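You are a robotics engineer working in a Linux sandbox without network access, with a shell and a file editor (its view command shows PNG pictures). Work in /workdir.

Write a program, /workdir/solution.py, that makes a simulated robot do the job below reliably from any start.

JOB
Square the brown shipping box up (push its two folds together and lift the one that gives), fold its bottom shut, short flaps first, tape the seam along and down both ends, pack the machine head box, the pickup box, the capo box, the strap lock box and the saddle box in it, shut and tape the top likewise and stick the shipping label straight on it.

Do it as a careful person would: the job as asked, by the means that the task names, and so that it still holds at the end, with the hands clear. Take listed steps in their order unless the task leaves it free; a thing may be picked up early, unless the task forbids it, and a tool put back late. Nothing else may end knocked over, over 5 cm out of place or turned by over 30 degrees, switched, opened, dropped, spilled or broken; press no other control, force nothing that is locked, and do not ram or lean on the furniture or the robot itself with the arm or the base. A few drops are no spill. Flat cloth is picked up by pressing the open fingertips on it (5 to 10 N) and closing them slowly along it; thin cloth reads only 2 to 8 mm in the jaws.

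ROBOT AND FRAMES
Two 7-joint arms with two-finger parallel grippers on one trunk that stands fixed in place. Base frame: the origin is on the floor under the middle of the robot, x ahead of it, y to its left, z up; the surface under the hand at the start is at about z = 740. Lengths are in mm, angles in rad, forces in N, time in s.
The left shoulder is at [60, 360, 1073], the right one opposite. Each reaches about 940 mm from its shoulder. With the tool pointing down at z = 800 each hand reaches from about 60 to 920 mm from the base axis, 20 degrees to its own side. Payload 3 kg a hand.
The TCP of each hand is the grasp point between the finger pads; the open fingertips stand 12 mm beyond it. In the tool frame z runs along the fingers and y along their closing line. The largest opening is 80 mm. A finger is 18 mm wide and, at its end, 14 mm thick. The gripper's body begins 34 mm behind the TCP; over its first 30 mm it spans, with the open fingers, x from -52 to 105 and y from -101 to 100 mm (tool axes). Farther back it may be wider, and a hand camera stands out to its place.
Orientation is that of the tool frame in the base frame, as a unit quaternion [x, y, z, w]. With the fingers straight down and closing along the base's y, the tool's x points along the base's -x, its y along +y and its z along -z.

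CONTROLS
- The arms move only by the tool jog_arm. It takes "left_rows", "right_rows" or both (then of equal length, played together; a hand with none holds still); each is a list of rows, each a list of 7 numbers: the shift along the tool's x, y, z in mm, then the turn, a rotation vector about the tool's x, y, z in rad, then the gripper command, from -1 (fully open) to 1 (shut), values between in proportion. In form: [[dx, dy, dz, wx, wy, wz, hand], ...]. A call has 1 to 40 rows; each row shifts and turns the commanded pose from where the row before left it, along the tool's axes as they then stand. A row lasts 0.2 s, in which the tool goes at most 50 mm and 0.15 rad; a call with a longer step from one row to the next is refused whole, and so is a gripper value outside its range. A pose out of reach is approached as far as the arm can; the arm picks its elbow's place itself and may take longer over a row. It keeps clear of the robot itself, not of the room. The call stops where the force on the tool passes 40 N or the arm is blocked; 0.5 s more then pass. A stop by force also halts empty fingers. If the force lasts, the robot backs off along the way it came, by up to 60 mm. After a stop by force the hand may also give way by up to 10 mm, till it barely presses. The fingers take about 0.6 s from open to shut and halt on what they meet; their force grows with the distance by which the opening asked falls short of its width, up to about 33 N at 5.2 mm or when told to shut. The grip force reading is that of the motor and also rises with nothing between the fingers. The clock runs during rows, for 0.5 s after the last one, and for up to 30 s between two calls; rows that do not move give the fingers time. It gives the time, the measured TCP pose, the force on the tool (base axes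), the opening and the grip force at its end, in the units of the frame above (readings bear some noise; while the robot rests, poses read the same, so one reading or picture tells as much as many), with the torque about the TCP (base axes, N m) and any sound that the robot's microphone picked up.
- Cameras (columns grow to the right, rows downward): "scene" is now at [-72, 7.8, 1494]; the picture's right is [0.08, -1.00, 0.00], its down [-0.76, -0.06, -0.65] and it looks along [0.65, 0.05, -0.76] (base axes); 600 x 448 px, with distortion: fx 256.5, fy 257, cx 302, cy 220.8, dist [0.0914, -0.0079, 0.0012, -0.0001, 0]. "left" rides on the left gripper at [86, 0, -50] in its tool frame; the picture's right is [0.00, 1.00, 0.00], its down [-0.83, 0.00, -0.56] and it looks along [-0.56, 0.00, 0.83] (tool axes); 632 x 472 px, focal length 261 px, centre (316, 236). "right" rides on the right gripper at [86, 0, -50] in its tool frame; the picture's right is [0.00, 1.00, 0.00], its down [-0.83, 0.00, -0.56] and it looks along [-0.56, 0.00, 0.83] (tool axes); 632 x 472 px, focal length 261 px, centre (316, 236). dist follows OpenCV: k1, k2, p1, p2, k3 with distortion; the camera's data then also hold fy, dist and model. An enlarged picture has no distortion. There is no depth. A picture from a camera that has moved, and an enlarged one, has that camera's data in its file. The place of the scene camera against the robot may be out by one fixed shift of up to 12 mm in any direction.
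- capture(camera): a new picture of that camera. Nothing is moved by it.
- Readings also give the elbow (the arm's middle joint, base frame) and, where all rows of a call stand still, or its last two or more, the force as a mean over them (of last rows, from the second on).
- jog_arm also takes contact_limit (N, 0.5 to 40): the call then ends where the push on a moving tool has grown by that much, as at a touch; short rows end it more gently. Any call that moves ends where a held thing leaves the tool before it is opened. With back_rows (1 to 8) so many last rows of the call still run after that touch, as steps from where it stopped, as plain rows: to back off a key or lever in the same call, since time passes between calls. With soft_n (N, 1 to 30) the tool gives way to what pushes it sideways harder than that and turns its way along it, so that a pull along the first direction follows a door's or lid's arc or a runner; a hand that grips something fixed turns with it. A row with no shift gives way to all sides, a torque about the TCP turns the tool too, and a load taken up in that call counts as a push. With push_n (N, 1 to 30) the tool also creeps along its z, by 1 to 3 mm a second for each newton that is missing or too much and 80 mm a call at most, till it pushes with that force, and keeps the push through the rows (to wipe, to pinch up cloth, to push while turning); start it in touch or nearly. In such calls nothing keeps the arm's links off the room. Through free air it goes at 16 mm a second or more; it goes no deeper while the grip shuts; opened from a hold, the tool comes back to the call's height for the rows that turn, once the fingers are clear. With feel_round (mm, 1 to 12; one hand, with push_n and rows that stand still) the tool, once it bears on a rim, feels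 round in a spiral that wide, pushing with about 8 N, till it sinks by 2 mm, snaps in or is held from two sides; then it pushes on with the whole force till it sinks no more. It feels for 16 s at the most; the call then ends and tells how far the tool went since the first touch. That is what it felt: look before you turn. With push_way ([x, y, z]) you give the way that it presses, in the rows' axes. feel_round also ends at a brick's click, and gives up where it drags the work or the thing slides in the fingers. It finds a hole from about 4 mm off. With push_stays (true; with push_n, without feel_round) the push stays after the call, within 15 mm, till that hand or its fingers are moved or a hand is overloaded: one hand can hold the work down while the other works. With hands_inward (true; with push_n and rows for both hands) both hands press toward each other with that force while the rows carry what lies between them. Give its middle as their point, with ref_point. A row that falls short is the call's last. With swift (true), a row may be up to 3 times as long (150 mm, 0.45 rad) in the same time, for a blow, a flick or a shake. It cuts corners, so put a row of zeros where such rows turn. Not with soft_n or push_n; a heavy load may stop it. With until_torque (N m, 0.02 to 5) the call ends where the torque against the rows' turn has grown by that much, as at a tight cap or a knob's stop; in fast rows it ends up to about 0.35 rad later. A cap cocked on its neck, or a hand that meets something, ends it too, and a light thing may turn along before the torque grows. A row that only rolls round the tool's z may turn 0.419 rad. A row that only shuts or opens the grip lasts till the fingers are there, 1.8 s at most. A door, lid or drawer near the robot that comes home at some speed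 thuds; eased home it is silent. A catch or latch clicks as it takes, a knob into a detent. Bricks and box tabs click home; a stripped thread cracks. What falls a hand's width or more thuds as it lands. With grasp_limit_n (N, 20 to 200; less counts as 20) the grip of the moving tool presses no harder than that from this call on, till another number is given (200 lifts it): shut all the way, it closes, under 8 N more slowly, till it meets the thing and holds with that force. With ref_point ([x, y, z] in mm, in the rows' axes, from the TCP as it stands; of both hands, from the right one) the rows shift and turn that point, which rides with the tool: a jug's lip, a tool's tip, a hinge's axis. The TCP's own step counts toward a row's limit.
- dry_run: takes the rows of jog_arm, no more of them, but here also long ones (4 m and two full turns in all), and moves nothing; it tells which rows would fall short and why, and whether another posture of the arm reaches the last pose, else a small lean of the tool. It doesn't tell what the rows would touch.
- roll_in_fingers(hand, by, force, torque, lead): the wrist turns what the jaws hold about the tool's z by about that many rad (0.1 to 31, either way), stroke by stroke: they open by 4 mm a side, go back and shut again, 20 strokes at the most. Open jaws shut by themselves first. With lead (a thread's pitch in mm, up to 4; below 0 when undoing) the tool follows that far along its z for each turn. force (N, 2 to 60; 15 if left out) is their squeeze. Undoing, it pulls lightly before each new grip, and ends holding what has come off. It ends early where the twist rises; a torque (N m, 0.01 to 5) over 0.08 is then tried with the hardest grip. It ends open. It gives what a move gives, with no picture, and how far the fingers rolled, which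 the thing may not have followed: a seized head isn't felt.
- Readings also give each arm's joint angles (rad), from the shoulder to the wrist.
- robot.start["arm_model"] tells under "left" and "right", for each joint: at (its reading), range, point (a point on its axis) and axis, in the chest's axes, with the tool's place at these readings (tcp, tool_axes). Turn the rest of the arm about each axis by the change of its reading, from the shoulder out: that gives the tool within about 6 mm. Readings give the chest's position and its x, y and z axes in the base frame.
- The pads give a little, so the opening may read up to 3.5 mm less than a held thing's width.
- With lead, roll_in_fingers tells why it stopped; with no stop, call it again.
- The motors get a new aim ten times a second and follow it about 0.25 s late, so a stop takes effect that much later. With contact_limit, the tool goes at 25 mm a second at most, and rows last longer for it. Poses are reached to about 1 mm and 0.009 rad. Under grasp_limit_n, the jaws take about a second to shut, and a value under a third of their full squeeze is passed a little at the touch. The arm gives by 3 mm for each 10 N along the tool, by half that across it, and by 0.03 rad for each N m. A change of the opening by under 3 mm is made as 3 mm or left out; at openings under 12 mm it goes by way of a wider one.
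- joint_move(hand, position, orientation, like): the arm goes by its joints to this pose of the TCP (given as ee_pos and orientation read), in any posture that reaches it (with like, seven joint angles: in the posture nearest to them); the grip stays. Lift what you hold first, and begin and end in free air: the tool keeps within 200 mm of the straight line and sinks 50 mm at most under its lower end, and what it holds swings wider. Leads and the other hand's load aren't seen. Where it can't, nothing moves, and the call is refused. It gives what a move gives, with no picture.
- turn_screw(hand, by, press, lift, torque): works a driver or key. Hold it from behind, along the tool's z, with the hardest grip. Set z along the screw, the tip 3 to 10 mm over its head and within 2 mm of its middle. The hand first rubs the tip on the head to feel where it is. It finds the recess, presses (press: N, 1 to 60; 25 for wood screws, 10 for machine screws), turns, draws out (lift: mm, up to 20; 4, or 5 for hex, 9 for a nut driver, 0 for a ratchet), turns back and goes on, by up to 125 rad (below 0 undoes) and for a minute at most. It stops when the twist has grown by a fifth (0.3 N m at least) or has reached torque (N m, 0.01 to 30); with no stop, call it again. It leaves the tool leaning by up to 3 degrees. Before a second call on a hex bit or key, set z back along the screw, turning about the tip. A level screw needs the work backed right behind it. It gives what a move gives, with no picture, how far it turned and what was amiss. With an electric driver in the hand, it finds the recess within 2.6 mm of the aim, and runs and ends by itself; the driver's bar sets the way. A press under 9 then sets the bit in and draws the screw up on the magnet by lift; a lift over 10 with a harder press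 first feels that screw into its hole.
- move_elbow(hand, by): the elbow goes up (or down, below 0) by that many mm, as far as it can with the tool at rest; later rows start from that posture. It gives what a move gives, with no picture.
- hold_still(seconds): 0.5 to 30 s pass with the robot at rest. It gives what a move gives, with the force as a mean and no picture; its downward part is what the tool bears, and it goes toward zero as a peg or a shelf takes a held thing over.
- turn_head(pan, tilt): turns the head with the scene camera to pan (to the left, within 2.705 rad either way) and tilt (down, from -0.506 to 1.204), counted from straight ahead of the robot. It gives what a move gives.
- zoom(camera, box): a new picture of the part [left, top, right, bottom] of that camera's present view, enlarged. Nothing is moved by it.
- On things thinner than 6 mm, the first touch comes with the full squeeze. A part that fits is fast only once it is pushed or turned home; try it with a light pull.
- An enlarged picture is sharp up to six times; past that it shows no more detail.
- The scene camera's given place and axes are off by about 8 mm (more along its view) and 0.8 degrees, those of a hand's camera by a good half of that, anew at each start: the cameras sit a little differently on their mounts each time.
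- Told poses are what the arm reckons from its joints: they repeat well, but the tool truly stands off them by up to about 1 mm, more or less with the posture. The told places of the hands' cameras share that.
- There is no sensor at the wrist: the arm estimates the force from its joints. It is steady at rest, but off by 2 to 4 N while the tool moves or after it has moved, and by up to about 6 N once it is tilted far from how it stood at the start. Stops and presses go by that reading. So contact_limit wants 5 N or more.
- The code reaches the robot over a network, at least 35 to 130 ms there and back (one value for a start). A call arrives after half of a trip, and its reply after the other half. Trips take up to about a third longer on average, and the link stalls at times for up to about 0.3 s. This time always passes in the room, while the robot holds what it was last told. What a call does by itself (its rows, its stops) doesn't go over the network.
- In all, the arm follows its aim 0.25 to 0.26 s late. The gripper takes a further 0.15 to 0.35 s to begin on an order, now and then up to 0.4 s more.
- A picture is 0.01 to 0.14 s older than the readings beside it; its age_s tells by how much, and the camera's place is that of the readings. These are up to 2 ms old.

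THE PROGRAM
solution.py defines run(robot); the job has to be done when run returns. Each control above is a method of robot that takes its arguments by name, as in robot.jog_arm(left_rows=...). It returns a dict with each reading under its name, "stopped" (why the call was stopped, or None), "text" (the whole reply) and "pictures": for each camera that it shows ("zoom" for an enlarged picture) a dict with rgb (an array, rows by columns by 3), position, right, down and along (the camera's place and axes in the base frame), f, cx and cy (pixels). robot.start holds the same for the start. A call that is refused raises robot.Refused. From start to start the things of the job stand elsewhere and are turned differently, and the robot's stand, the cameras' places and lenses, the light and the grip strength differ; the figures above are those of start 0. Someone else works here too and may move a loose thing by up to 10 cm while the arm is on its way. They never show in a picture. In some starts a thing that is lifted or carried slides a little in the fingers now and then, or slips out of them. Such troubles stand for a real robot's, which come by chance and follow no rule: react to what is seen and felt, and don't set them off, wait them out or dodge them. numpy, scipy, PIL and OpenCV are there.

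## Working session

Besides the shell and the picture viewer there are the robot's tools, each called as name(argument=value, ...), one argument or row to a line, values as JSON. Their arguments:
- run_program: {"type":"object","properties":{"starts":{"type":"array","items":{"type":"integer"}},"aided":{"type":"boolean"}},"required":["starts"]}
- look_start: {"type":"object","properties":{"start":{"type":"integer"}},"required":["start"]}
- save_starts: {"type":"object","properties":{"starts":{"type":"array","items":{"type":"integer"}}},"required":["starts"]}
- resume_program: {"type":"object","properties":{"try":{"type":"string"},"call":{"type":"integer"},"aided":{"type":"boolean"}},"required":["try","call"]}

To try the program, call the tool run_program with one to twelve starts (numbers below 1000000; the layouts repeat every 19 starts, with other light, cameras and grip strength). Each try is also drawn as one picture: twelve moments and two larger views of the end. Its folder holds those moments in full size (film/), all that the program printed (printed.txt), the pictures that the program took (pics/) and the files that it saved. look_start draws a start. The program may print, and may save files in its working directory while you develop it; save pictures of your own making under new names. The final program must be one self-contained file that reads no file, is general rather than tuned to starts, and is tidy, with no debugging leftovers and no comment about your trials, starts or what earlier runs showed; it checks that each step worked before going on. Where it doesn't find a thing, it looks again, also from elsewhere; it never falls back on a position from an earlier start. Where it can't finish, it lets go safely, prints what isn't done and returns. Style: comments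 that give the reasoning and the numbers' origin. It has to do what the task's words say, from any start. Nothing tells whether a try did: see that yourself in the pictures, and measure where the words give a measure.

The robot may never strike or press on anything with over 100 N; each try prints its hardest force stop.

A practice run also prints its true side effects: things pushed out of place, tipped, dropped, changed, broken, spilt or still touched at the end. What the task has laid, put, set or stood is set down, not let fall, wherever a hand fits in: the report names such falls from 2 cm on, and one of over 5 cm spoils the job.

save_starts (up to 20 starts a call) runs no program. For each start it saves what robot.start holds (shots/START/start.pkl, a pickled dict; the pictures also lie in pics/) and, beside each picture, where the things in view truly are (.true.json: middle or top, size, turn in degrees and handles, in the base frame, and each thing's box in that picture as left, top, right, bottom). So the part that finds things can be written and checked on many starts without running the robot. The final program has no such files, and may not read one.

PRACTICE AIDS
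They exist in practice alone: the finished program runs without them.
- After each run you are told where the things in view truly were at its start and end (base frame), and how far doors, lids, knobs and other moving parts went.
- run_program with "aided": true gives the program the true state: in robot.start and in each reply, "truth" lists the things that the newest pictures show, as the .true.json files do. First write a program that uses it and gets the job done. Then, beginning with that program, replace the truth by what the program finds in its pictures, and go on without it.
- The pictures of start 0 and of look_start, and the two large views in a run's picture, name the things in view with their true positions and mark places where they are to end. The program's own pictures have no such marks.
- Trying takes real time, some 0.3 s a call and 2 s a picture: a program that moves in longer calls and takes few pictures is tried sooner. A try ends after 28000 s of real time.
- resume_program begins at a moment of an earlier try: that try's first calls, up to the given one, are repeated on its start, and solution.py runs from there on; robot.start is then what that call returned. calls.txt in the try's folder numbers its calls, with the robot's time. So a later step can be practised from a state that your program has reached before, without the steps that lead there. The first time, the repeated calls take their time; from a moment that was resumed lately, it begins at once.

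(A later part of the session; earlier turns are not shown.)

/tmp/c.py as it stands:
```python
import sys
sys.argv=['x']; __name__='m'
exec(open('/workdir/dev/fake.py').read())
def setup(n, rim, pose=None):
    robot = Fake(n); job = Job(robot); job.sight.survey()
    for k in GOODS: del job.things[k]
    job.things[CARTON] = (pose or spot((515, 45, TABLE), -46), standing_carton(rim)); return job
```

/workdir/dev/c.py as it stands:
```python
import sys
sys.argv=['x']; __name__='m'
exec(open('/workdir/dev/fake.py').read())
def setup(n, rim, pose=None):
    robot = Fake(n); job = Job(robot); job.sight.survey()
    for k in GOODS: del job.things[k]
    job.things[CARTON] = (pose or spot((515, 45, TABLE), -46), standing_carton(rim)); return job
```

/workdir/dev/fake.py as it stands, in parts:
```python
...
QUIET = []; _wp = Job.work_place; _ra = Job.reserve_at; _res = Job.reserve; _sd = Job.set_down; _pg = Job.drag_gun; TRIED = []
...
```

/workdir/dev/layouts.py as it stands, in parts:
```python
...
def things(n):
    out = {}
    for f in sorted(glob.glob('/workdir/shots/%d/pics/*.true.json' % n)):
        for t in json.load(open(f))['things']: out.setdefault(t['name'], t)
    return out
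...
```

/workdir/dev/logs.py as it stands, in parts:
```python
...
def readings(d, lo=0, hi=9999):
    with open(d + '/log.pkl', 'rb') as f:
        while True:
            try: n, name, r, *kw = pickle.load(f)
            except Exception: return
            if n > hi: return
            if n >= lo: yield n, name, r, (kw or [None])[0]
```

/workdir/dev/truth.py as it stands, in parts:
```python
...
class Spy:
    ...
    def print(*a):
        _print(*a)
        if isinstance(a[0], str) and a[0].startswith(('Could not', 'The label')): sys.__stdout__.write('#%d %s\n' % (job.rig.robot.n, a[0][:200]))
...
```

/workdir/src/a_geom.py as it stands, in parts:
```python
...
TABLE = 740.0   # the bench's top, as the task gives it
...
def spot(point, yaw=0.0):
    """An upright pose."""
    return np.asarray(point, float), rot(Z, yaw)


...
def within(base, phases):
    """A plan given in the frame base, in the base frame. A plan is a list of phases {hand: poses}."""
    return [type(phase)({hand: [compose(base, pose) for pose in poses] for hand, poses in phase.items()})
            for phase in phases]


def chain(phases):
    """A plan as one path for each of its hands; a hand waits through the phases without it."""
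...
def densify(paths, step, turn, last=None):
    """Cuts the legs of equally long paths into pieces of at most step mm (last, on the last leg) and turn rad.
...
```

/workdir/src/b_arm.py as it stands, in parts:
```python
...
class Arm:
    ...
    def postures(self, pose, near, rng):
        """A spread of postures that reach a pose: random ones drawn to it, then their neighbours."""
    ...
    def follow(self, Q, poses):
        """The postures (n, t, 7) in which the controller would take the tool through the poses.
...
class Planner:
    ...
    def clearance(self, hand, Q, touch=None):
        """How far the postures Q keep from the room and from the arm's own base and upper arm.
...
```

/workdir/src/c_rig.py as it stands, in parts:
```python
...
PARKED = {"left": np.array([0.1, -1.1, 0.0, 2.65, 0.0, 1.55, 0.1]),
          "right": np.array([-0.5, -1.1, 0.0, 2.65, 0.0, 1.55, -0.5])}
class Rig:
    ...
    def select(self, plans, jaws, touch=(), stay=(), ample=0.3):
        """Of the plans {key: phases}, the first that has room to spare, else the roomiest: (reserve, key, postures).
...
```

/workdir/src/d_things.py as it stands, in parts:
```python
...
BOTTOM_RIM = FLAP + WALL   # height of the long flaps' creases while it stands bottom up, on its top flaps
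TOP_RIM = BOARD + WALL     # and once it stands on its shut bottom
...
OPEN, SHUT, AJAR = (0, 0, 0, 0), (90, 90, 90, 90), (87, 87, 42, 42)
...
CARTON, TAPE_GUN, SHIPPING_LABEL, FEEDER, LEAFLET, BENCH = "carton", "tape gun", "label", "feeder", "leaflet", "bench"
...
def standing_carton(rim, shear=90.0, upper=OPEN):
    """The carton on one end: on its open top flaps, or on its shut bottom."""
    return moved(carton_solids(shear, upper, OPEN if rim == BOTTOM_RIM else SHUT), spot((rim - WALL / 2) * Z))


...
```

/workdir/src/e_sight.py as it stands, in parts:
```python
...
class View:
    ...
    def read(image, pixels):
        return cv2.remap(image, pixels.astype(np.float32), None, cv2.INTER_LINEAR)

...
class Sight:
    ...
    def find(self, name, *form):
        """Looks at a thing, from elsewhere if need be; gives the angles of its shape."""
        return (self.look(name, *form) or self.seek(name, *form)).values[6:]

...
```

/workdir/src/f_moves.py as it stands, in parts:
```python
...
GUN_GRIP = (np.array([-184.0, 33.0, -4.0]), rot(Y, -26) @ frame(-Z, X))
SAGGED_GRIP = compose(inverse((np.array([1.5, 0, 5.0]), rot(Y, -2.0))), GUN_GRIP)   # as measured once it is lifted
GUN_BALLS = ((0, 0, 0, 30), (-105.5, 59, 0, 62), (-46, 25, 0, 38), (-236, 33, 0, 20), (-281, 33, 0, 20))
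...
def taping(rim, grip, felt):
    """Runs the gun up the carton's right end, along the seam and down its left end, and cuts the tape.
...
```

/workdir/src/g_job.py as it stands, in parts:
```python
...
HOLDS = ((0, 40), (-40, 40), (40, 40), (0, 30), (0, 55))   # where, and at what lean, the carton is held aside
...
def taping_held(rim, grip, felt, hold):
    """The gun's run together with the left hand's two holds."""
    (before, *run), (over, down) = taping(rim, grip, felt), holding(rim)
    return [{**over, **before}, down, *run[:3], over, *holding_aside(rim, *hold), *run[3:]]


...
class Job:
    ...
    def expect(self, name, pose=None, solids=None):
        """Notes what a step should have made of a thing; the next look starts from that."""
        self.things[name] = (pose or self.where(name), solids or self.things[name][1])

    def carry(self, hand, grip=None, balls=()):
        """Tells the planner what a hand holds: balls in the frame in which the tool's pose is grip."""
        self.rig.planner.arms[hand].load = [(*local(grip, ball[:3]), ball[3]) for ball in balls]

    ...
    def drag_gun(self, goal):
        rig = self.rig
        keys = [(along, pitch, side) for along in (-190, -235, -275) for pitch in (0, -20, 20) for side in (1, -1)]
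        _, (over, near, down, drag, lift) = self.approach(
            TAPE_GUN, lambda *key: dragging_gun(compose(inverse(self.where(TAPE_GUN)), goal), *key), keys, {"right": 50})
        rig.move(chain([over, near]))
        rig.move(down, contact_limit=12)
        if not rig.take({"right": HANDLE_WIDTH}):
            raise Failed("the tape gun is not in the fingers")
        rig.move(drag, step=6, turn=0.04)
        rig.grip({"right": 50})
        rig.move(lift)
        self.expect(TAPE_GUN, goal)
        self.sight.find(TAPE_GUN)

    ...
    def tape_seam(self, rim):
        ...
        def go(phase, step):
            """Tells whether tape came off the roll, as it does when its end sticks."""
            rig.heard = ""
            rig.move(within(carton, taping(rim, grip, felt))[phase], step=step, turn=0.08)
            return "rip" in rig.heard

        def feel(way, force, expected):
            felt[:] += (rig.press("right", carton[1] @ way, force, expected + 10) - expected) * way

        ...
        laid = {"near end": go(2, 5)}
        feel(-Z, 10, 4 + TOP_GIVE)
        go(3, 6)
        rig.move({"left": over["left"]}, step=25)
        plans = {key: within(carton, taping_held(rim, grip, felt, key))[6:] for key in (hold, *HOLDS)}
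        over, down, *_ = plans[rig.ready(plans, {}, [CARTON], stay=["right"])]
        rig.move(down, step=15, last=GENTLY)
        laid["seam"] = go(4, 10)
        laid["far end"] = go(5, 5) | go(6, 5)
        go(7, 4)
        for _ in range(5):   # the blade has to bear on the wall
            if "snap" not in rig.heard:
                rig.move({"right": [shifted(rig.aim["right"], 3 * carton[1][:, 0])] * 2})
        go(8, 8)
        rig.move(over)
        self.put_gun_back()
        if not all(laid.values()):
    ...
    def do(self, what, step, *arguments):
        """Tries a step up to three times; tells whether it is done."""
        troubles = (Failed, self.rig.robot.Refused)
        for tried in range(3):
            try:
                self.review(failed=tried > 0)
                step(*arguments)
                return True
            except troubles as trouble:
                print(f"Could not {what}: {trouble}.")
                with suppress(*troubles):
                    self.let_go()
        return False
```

```bash
cd /workdir && sleep 45; cat /tmp/o28.txt; cat > /tmp/r1.py <<'E'
exec(open('/workdir/dev/c.py').read())
np.set_printoptions(precision=2,suppress=True,linewidth=200)
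for rim in (BOTTOM_RIM,TOP_RIM):
    pose=spot((515,45,TABLE),-46); job=setup(0,rim,pose); g=job.rig; arm=g.planner.arms['right']
    if rim==BOTTOM_RIM: print(arm.low,arm.high)
    for k in (TAPE_GUN,SHIPPING_LABEL): del job.things[k]
    job.expect(CARTON,solids=standing_carton(rim,upper=SHUT)); job.carry('right',GUN_GRIP,GUN_BALLS); QUIET.append(0)
    NEAR_RAKE=28
    sp,key,post=g.select({h:within(pose,taping_held(rim,SAGGED_GRIP,np.zeros(3),h)) for h in HOLDS},{'left':80},[CARTON])
    ps=chain(within(pose,taping(rim,SAGGED_GRIP,np.zeros(3))))['right']
    d,legs=densify({'right':[ps[0]]+ps},30,0.12); T,res=arm.follow(post['right'][None],d['right'])
    for i,(q,l) in enumerate(zip(T[0],legs)):
        if i==len(legs)-1 or legs[i+1]!=l: print(l,q,d['right'][i][0].round(),d['right'][i][1][:,2],'cl %.0f'%g.planner.clearance('right',q[None],[CARTON])[0])
    for NEAR_RAKE in (28,36,44,50):
        ps=chain(within(pose,taping(rim,SAGGED_GRIP,np.zeros(3))))['right']
        Q=arm.postures(ps[1],PARKED['right'],g.planner.rng); cl=g.planner.clearance('right',Q,[CARTON]) if len(Q) else []
        print('rake',NEAR_RAKE,len(Q),'clear',np.sum(np.array(cl)>10))
        for q,c in list(zip(Q,cl))[:0]: print(q,c)
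E
python3 /tmp/r1.py
```

```text
RAKE 28.0
187.0 (450, -15) -0.00 (40, 40) [ 1.91 -1.61 -1.67  2.16 -1.19  0.35  0.03] 0 0.10 8s
187.0 (470, 45) 0.25 (-40, 40) [-1.07  1.49  1.41  2.08 -1.29  0.19  0.23] 0 0.08 9s
187.0 (515, 45) 0.44 (0, 40) [-1.04  1.47  1.4   2.   -1.38  0.17  0.35] 0 0.07 3s
187.0 (515, -20) -0.00 (-40, 40) [-1.2   1.61  1.47  2.05 -1.29  0.32  0.14] 0 0.14 9s
187.0 (560, 45) 0.42 (40, 40) [-1.02  1.47  1.39  1.91 -1.5   0.16  0.49] 0 0.07 6s
187.0 (515, 110) -9.00 None None None 7s
187.0 (580, 0) 0.64 (-40, 40) [-1.1   1.47  1.39  1.93 -1.36  0.17  0.34] 0 0.06 5s
187.0 (450, 100) -0.17 (40, 40) [-0.93  1.47  1.39  2.02 -1.44  0.16  0.41] 0 0.06 9s
104.6 (450, -15) -9.00 None None None 2s
104.6 (470, 45) 0.59 (0, 40) [-0.74  1.2   0.99  1.66 -2.3  -0.38  1.47] 0 0.09 2s
104.6 (515, 45) 0.62 (0, 40) [-0.73  1.19  0.95  1.64 -2.11 -0.36  1.33] 0 0.09 3s
104.6 (515, -20) 0.04 (0, 40) [-0.83  1.22  1.01  1.54 -2.5  -0.45  1.67] 0 0.07 6s
104.6 (560, 45) 0.62 (0, 40) [-0.75  1.25  1.    1.57 -2.21 -0.29  1.43] 0 0.08 2s
104.6 (515, 110) 0.13 (-40, 40) [-0.8   1.44  1.18  1.8  -1.74 -0.05  0.74] 0 0.12 10s
104.6 (580, 0) 0.59 (0, 40) [-0.77  1.19  0.91  1.54 -2.13 -0.38  1.4 ] 0 0.06 3s
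104.6 (450, 100) 0.55 (0, 40) [-0.67  1.24  1.05  1.66 -2.32 -0.3   1.48] 0 0.08 3s
[-2.86 -1.73 -2.86  0.1  -2.86 -0.58 -3.65] [2.86 1.73 2.86 3.04 2.86 3.12 2.08]
1 [-1.04  1.47  1.4   2.   -1.38  0.17  0.35] [ 716. -160. 1021.] [ 0.52  0.77 -0.36] cl 188
2 [-1.01  1.37  1.34  2.03 -1.52  0.07  0.57] [ 693. -135. 1021.] [ 0.52  0.77 -0.36] cl 212
3 [-1.03  1.3   1.43  2.06 -1.49  0.12  0.63] [ 681. -123. 1074.] [ 0.52  0.77 -0.36] cl 246
4 [-1.04  1.24  1.45  2.06 -1.53  0.13  0.66] [ 678. -120. 1090.] [ 0.54  0.75 -0.37] cl 266
5 [-1.03  1.13  1.47  2.07 -1.67  0.12  0.8 ] [ 665. -107. 1109.] [ 0.58  0.72 -0.39] cl 297
6 [-1.04  1.06  1.51  2.08 -1.85  0.17  0.94] [ 648.  -89. 1123.] [ 0.61  0.68 -0.4 ] cl 301
7 [-1.04  1.02  1.56  2.1  -1.98  0.23  1.03] [ 632.  -72. 1129.] [ 0.64  0.66 -0.41] cl 288
8 [-1.03  0.98  1.63  2.16 -2.13  0.35  1.13] [ 603.  -43. 1134.] [ 0.68  0.61 -0.41] cl 269
9 [-0.99  0.99  1.66  2.22 -2.21  0.45  1.24] [ 571.  -10. 1126.] [ 0.68  0.61 -0.41] cl 254
10 [-0.85  0.81  1.76  2.31 -2.26  0.72  1.31] [ 494.   70. 1124.] [ 0.75  0.53 -0.38] cl 243
11 [-0.42  0.56  1.67  2.25 -2.13  1.01  1.33] [ 390.  178. 1110.] [ 0.82  0.47 -0.33] cl 271
12 [-0.28  0.51  1.58  2.23 -2.1   1.07  1.3 ] [ 372.  197. 1102.] [ 0.84  0.45 -0.31] cl 279
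13 [-0.15  0.48  1.5   2.2  -2.09  1.13  1.25] [ 357.  213. 1097.] [ 0.86  0.43 -0.29] cl 287
14 [ 0.04  0.5   1.37  2.17 -2.1   1.23  1.19] [ 340.  230. 1081.] [ 0.88  0.4  -0.25] cl 281
15 [ 0.21  0.55  1.25  2.14 -2.13  1.35  1.12] [ 327.  244. 1059.] [ 0.9   0.38 -0.21] cl 262
16 [ 0.35  0.61  1.15  2.12 -2.19  1.45  1.06] [ 318.  253. 1031.] [ 0.92  0.37 -0.17] cl 225
17 [ 0.34  0.61  1.14  2.13 -2.2   1.45  1.07] [ 322.  249. 1025.] [ 0.92  0.37 -0.17] cl 219
18 [ 0.4   0.69  1.06  2.14 -2.27  1.49  1.13] [326. 244. 978.] [ 0.92  0.37 -0.17] cl 172
19 [ 0.14  0.58  1.24  2.2  -2.21  1.28  1.31] [ 347.  223. 1017.] [ 0.87  0.41 -0.26] cl 233
20 [-0.07  0.54  1.36  2.24 -2.2   1.11  1.44] [ 366.  203. 1038.] [ 0.83  0.45 -0.32] cl 270
21 [ 0.11  0.6   1.31  2.16 -2.16  1.21  1.41] [ 328.  242. 1038.] [ 0.83  0.45 -0.32] cl 270
rake 28 80 clear 80
rake 36 76 clear 76
rake 44 55 clear 55
rake 50 52 clear 52
1 [-0.73  1.19  0.95  1.64 -2.11 -0.36  1.33] [ 716. -160.  939.] [ 0.52  0.77 -0.36] cl 118
2 [-0.83  1.28  1.09  1.78 -2.14 -0.21  1.25] [ 693. -135.  939.] [ 0.52  0.77 -0.36] cl 117
3 [-0.86  1.16  1.14  1.85 -2.09 -0.19  1.31] [ 681. -123.  992.] [ 0.52  0.77 -0.36] cl 171
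4 [-0.88  1.13  1.19  1.88 -2.12 -0.14  1.3 ] [ 678. -120. 1008.] [ 0.54  0.75 -0.37] cl 191
5 [-0.93  1.13  1.29  1.95 -2.2  -0.01  1.28] [ 665. -107. 1026.] [ 0.58  0.72 -0.39] cl 217
6 [-0.96  1.12  1.37  2.02 -2.29  0.12  1.29] [ 648.  -89. 1041.] [ 0.61  0.68 -0.4 ] cl 239
7 [-0.97  1.11  1.43  2.08 -2.37  0.22  1.31] [ 632.  -72. 1047.] [ 0.64  0.66 -0.41] cl 253
8 [-0.96  1.07  1.49  2.17 -2.45  0.37  1.34] [ 603.  -43. 1052.] [ 0.68  0.61 -0.41] cl 245
9 [-0.92  1.09  1.52  2.24 -2.5   0.48  1.41] [ 571.  -10. 1044.] [ 0.68  0.61 -0.41] cl 230
10 [-0.73  0.92  1.59  2.35 -2.49  0.82  1.43] [ 494.   70. 1042.] [ 0.75  0.53 -0.38] cl 218
11 [-0.25  0.77  1.49  2.31 -2.35  1.19  1.39] [ 390.  178. 1027.] [ 0.82  0.47 -0.33] cl 256
12 [-0.13  0.75  1.43  2.27 -2.33  1.26  1.35] [ 372.  197. 1020.] [ 0.84  0.45 -0.31] cl 250
13 [-0.01  0.74  1.37  2.24 -2.31  1.33  1.3 ] [ 357.  213. 1014.] [ 0.86  0.43 -0.29] cl 237
14 [ 0.14  0.75  1.28  2.2  -2.31  1.42  1.24] [340. 230. 998.] [ 0.88  0.4  -0.25] cl 211
15 [ 0.28  0.79  1.18  2.16 -2.33  1.51  1.17] [327. 244. 977.] [ 0.9   0.38 -0.21] cl 180
16 [ 0.41  0.84  1.08  2.11 -2.36  1.59  1.11] [318. 253. 949.] [ 0.92  0.37 -0.17] cl 142
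17 [ 0.4   0.84  1.07  2.12 -2.37  1.59  1.12] [322. 249. 943.] [ 0.92  0.37 -0.17] cl 136
18 [ 0.45  0.92  0.99  2.11 -2.44  1.62  1.17] [326. 244. 896.] [ 0.92  0.37 -0.17] cl 89
19 [ 0.21  0.83  1.15  2.2  -2.41  1.44  1.34] [347. 223. 935.] [ 0.87  0.41 -0.26] cl 151
20 [ 0.03  0.81  1.25  2.26 -2.42  1.3   1.46] [366. 203. 955.] [ 0.83  0.45 -0.32] cl 188
21 [ 0.18  0.86  1.23  2.18 -2.37  1.39  1.44] [328. 242. 955.] [ 0.83  0.45 -0.32] cl 188
rake 28 75 clear 75
rake 36 74 clear 74
rake 44 48 clear 48
rake 50 41 clear 41
```

```bash
cd /workdir && cat dev/logs.py; cat > /tmp/d5.py <<'E'
exec(open('/workdir/dev/logs.py').read()); import re
for d in sorted(glob.glob('runs/08[467]_*')):
    if not glob.glob(d+'/trace.txt'): continue
    L=open(d+'/trace.txt').read().split('\n'); groups=[]; cur=[]
    for l in L:
        m=re.search(r'#(\d+) (feel\(-X|laid = )',l)
        if m: cur.append((int(m.group(1)),m.group(2)))
        elif cur and 'NOTE' not in l: groups.append(cur); cur=[]
    if not groups: continue
    R={n:(r if isinstance(r,str) else {k:v for k,v in r.items() if k not in('pictures','truth')}) for n,_,r,_ in readings(d)}
    for g in groups:
        f=[n for n,k in g if k[0]=='f']; go=[n for n,k in g if k[0]=='l']
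        w=np.array([0.695,-0.719,0]); ax=np.array([0.719,0.695,0])
        F=lambda n:np.array(R[n]['right_contact_force'])@w; T=lambda n:np.array(R[n]['right_torque'])@ax
        idle=np.mean([F(n) for n in f[:3]]); t0=np.mean([T(n) for n in f[:3]])
        print(d[5:],'grip %.0f'%R[f[-1]]['right_finger_force'],' '.join('%.1f/%.2f%s'%(F(n)-idle,t0-T(n),'R'*R[n].get('heard','').count('rip')) for n in f[-4:]),'| go',[R[n].get('heard','').count('rip') for n in range(f[-1]+1,go[0]+1)] if go else '')
E
python3 /tmp/d5.py
```

```text
import pickle, glob, numpy as np
np.set_printoptions(precision=2, suppress=True, linewidth=200)
def readings(d, lo=0, hi=9999):
    with open(d + '/log.pkl', 'rb') as f:
        while True:
            try: n, name, r, *kw = pickle.load(f)
            except Exception: return
            if n > hi: return
            if n >= lo: yield n, name, r, (kw or [None])[0]
084_start57 grip 29 1.5/0.08 1.0/0.40 1.7/0.62 2.8/0.80 | go [2, 0]
084_start57 grip 29 1.2/-0.07 0.6/0.00R 2.2/0.16 4.2/0.32 | go [1, 0]
084_start59 grip 39 -1.0/0.08 1.1/0.26 3.7/0.43 5.3/0.51 | go [2, 0]
084_start59 grip 39 0.2/-0.05 0.7/0.17 1.9/0.40 3.9/0.58R | go [2, 0]
084_start60 grip 42 0.2/0.07 3.4/0.61 2.3/0.38 5.3/0.56 | go [2, 0]
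084_start60 grip 42 1.1/0.13 3.1/0.39 3.5/0.55R 4.0/0.61 | go []
084_start60 grip 42 0.6/-0.02 0.6/-0.02 3.2/0.30 4.4/0.39 | go []
084_start60 grip 41 -0.7/0.07 1.0/0.33 3.2/0.43 4.4/0.52R | go []
084_start67 grip 37 2.0/0.36 3.3/0.41 4.8/0.64 5.2/0.83 | go [2, 0]
084_start67 grip 37 -1.1/0.21 2.3/0.41 2.8/0.79 4.7/0.79 | go [2, 0]
084_start67 grip 37 -1.6/0.09 0.5/-0.01 1.2/-0.08 3.1/0.21 | go [1, 0]
086_start58 grip 28 2.2/0.18 2.0/0.42 2.4/0.60 3.7/0.49 | go [2, 0]
086_start58 grip 27 0.8/0.38 2.8/0.46 3.7/0.54 4.5/0.69 | go [2, 0]
086_start58 grip 27 4.0/0.76 3.9/0.77 4.0/0.91 4.8/0.76 | go [3, 0]
086_start61 grip 23 2.9/0.38 3.5/0.49 3.7/0.62 4.0/0.61 | go [2, 0]
086_start61 grip 23 2.9/0.53 3.0/0.71 3.0/0.68 3.7/0.67 | go [3, 0]
086_start64 grip 29 1.8/0.19 3.5/0.39 3.5/0.54 4.9/0.59 | go [2, 0]
086_start64 grip 29 -0.6/-0.10 1.0/0.18 1.9/0.35 3.9/0.46R | go [2, 0]
086_start65 grip 20 3.6/0.59 3.8/0.53 3.9/0.52 4.6/0.53 | go 
086_start65 grip 20 2.8/0.38 3.3/0.47 3.3/0.41 4.3/0.52 | go [0, 0]
086_start65 grip 20 3.5/0.60 4.0/0.67 3.4/0.56 3.8/0.53 | go 
086_start66 grip 25 1.0/0.23 1.9/0.41 3.2/0.47 4.4/0.53 | go [2, 0]
086_start66 grip 25 3.7/0.62R 3.8/0.70 4.2/0.69 4.7/0.67 | go [2, 0]
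086_start68 grip 21 1.5/0.22 2.6/0.34 3.4/0.39 4.9/0.37 | go [0, 0]
086_start68 grip 20 2.2/0.58 3.0/0.57 2.9/0.58 4.4/0.59 | go [1, 0]
086_start69 grip 32 0.8/0.30 1.7/0.55 3.6/0.63 5.3/0.73 | go [2, 0]
086_start69 grip 31 0.2/0.07 2.4/0.17 2.8/0.36 4.3/0.53R | go [2, 0]
086_start70 grip 24 2.3/0.24 3.2/0.37 4.0/0.39 4.2/0.61 | go [2, 0]
086_start70 grip 24 2.5/0.26 3.3/0.35R 3.5/0.38 4.0/0.41 | go [2, 0]
087_start65 grip 20 2.5/0.45 3.3/0.50 3.3/0.36 3.7/0.49 | go [0, 0]
087_start65 grip 20 2.1/0.43 2.3/0.36 3.2/0.49 3.2/0.57 | go [0, 0]
```

```bash
cd /workdir && cat > /tmp/d6.py <<'E'
exec(open('/workdir/dev/logs.py').read()); import re
for d in sorted(glob.glob('runs/08[467]_*')):
    if not glob.glob(d+'/trace.txt'): continue
    L=open(d+'/trace.txt').read().split('\n'); groups=[]; cur=[]; held=''
    for l in L:
        if 'held #' in l and 'tape gun' in l: held=l.split('tape gun')[1]
        if 'look #' in l and 'carton' in l: err=re.search(r'ERR \[[^\]]*\]',l); err=err and err.group(0)
        m=re.search(r'#(\d+) (feel\(-X|feel\(-Z|laid = |go\(3|laid\["far|go\(7|go\(8|move\(\{"right": \[shif|laid\["seam)',l)
        if m: cur.append((int(m.group(1)),m.group(2)))
        if cur and ('go(8' in l or 'Could not' in l): groups.append((cur,held,err)); cur=[]
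    if not groups: continue
    R={n:(r if isinstance(r,str) else {k:v for k,v in r.items() if k not in('pictures','truth')},kw) for n,_,r,kw in readings(d)}
    for g,held,err in groups:
        gone=lambda key:sum(np.linalg.norm(np.array(R[n][1]['right_rows'])[:,:3].sum(0)) for n,k in g if k==key) if R[g[0][0]][1] else -99
        far=[n for n,k in g if k.startswith('laid["far')]; cut=[n for n,k in g if k.startswith(('go(7','move'))]
        H=lambda n:R[n][0].get('heard','').replace('rip','r').replace('snap','S').replace(', ','') or '.'
        print(d[5:],'g%.0f'%R[g[0][0]][0]['right_finger_force'],'fx %.1f fz %.1f'%(gone('feel(-X')-13,gone('feel(-Z')-8),' '.join(H(n) for n in range(g[0][0],g[-1][0]+2) if not isinstance(R[n][0],str)).replace('. ','.'),'w%.1f'%R[g[-1][0]][0]['right_grip_width'],held[held.find('ERR'):],err)
E
python3 /tmp/d6.py
```

```text
084_start57 g29 fx -112.0 fz -107.0 .......rr ....r r ....rrrrr r r ........ w22.5 ERR [-1.9 -0.7  0.8] ERR [0.2 1.2]
084_start57 g29 fx -112.0 fz -107.0 ....r ..Sr ....r .r ......rrrrr r rSr S .. w22.5 ERR [-1.3 -0.2  1.3] ERR [-0.2 -0.8]
084_start59 g39 fx -112.0 fz -107.0 .......rr ...r .r ....rrrrr r r S .. w22.4 ERR [-0.9 -0.1 -0.9] ERR [-0.8 -1.7]
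084_start59 g39 fx -112.0 fz -107.0 .....r Srr ....r r .....rrrrr r rSr S .. w22.4 ERR [-0.6  0.2 -2.1] ERR [0.9 0.8]
084_start60 g42 fx -112.0 fz -107.0 .......rr ...r .r ....rrrrr r r S .. w22.1 ERR [-1.4 -1.1  0.5] ERR [ 1.1 -1.5]
084_start60 g42 fx -112.0 fz -107.0 ......r .Sr w22.1 ERR [-1.4 -0.4  0.3] ERR [-0.7 -2.3]
084_start60 g42 fx -112.0 fz -107.0 ......r w22.1 ERR [-1.  -0.9  1. ] ERR [ 0.2 -1. ]
084_start60 g43 fx -112.0 fz -107.0 ......r Sr w22.1 ERR [-0.9 -0.2  0.8] ERR [ 0.5 -0.8]
084_start67 g37 fx -112.0 fz -107.0 .......rr ...r .r . w22.0 ERR [-2.2 -0.7  0.3] ERR [ 1.6 -2. ]
084_start67 g37 fx -112.0 fz -107.0 .......rr ....r r ....rrrrr r r S .. w22.1 ERR [-2.4 -0.3  0.1] ERR [ 1.  -1.4]
084_start67 g37 fx -112.0 fz -107.0 ....r ....r .r .....rrrrr r rSr S .. w22.1 ERR [-1.4 -0.3  0.2] ERR [ 2.1 -0.6]
086_start58 g27 fx -2.4 fz 1.0 .......rr ...r .r . w22.0 ERR [-0.5 -0.9 -0.4] ERR [ 0.6 -0.8]
086_start58 g27 fx 0.1 fz 1.0 ........rr ...r .r ....r rrrr r r ........ w22.8 ERR [-0.3 -0.7  0.3] ERR [-0.6 -1.8]
086_start58 g27 fx 6.0 fz 1.5 ....r .......Srrr .....rr ......rrrr .rSr ..S .. w22.0 ERR [-1.3 -0.4  0.3] ERR [ 1.1 -0.5]
086_start61 g23 fx -0.7 fz 1.0 ........rr ...r .r r ....rrrr .r ........ w23.2 ERR [-1.  -0.3  0. ] ERR [ 1.9 -0.9]
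086_start61 g24 fx 2.2 fz 1.8 ....r .....Srrr .....rr .....rrrr .rSr ........ w22.9 ERR [-0.4 -0.  -0.6] ERR [ 3.4 -1.3]
086_start64 g29 fx -2.2 fz -0.5 .......rr ...r r ..r ..rrrr r r .S .. w22.4 ERR [-0.5 -0.7  0.3] ERR [ 1.7 -0.6]
086_start64 g29 fx -5.3 fz 4.0 ....r Srr ....r .r .....rrrrr r rSr ........ w22.8 ERR [-0.3 -0.5  0.3] ERR [ 2.4 -1.6]
086_start65 g20 fx 9.0 fz -8.0 ............... w23.2 ERR [-0.6 -0.5 -0.6] ERR [ 1.3 -0.6]
086_start65 g20 fx 3.6 fz -0.5 ...............r r .r ...rrrr ........S . w23.8 ERR [-0.6 -0.5  0.8] ERR [-1.6 -0.8]
086_start65 g19 fx 8.8 fz -8.0 ............... w23.2 ERR [-0.6  0.3 -0.2] ERR [ 0.5 -0.9]
086_start66 g26 fx -0.2 fz 1.0 ........rr ...r .r ....rrrrr r r ........ w23.3 ERR [-0.5 -0.6 -0.9] ERR [0.3 0.9]
086_start66 g25 fx 1.0 fz 4.0 .....r ...Srr ....r .rr .....rrrr r rSr ........ w22.9 ERR [-0.2 -0.9 -1.2] ERR [0.8 2.9]
086_start68 g21 fx -0.4 fz 1.0 ............r .r .....rrrrr r r ........ w23.9 ERR [-1.4  0.3  0.3] ERR [1.1 0.3]
086_start68 g21 fx 4.6 fz 0.8 ...........r ...r .rr .....rrrr .r ........ w23.1 ERR [-1.6  0.3  0.8] ERR [0.2 0.3]
086_start69 g31 fx -0.6 fz 1.0 ........rr ...r .r ...r .rrrr r r S .. w22.3 ERR [-0.1 -0.2 -0.6] ERR [-0.   1.5]
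086_start69 g31 fx -3.9 fz 4.0 .....r Srr ....r .r .....rrrrr r rSr S .. w22.1 ERR [ 0.3 -0.5 -1.3] ERR [2.  0.7]
086_start70 g24 fx 0.9 fz 1.0 .........rr ...r .r ..r .rrrr r r ........ w23.1 ERR [-1.2 -0.6 -1.9] ERR [0.8 0.1]
086_start70 g24 fx -0.9 fz 3.6 .....r ..Srr ...r ..r .....rrrrr r rSr ........ w23.1 ERR [-0.7 -0.4 -1.6] ERR [ 2.5 -0.3]
087_start65 g20 fx 0.6 fz 1.0 .............r .r . w22.1 ERR [-0.9 -0.8  0.3] ERR [ 1.1 -0.9]
087_start65 g20 fx 0.9 fz -0.5 .............r r .r ...rrrr .r ........ w23.2 ERR [-0.6 -0.5  0.3] ERR [-0.1 -0.5]
```

```bash
cd /workdir && ls dev; cat dev/looks.py; for r in 086_start70 086_start69 086_start61; do grep -n "look #.*carton\|== step" runs/$r/trace.txt | awk '/step 6/,/step 8/' | cut -c1-60; done; ls runs/086_start70 | head -30; ls runs/086_start70/pics | wc -l
```

```text
c.py
data.py
ed.py
faces.py
fake.py
hand.py
last.sh
layout_truth.json
layouts.py
logs.py
looks.py
mont.py
ortho.py
pics.py
replay.py
smoke.py
study.py
survey_rec.py
tape_base.py
truth.py
vis.py
world.py
"""looks.py run call [call ...]: montage of the pictures recorded at those looks"""
import sys, glob, pickle, cv2, numpy as np
rows = []
for c in sys.argv[2:]:
    d = pickle.load(open(glob.glob('/workdir/runs/%03d_*/look_%04d.pkl' % (int(sys.argv[1]), int(c)))[0], 'rb')); row = []
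    for cam in ('scene', 'left', 'right'):
        t = np.zeros((472, 632, 3), np.uint8)
        if cam in d['pics']: im = cv2.imdecode(np.frombuffer(d['pics'][cam]['rgb'], np.uint8), 1)[:, :, ::-1]; t[:im.shape[0], :im.shape[1]] = im[:472, :632]
        row.append(t)
    rows.append(np.hstack(row))
cv2.imwrite('/tmp/m.png', np.vstack(rows))
72:== step 6 at call 142, clock 226, real 588: tape its bott
84:   look #174 carton sl share 0.77 of 1690 moved [-1.5  1.
130:   look #224 carton slr share 0.94 of 2851 moved [5.3 1.
131:== step 7 at call 224, clock 376, real 902: turn it over
135:   look #245 carton slr share 0.93 of 2040 moved [ 1.5 -
143:   look #256 carton slr share 0.88 of 3245 moved [-14.9 
144:== step 8 at call 256, clock 424, real 991: set it back 
98:== step 6 at call 178, clock 318, real 879: tape its bott
107:   look #208 carton sl share 0.80 of 1529 moved [-0.6 -0
149:   look #254 carton sl share 0.88 of 2362 moved [1.  4.1
150:== step 7 at call 254, clock 479, real 1243: turn it ove
154:   look #274 carton slr share 0.85 of 2144 moved [ 0.6 -
162:   look #285 carton slr share 0.85 of 3463 moved [-17.5 
163:== step 8 at call 285, clock 529, real 1331: set it back
75:== step 6 at call 148, clock 229, real 515: tape its bott
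86:   look #180 carton sl share 0.85 of 1637 moved [-2.2  0.
130:   look #227 carton sl share 0.91 of 2414 moved [3.1 3.3
131:== step 7 at call 227, clock 374, real 798: turn it over
135:   look #247 carton slr share 0.95 of 2089 moved [-0.7 -
143:   look #258 carton slr share 0.92 of 3350 moved [-18.8 
144:== step 8 at call 258, clock 420, real 867: set it back 
calls.txt
film
film.png
log.pkl
look_0006.pkl
look_0008.pkl
look_0010.pkl
look_0012.pkl
look_0014.pkl
look_0016.pkl
look_0018.pkl
look_0020.pkl
look_0022.pkl
look_0049.pkl
look_0057.pkl
look_0073.pkl
look_0082.pkl
look_0096.pkl
look_0105.pkl
look_0120.pkl
look_0142.pkl
look_0161.pkl
look_0174.pkl
look_0177.pkl
look_0224.pkl
look_0245.pkl
look_0256.pkl
look_0277.pkl
look_0286.pkl
look_0291.pkl
484
```

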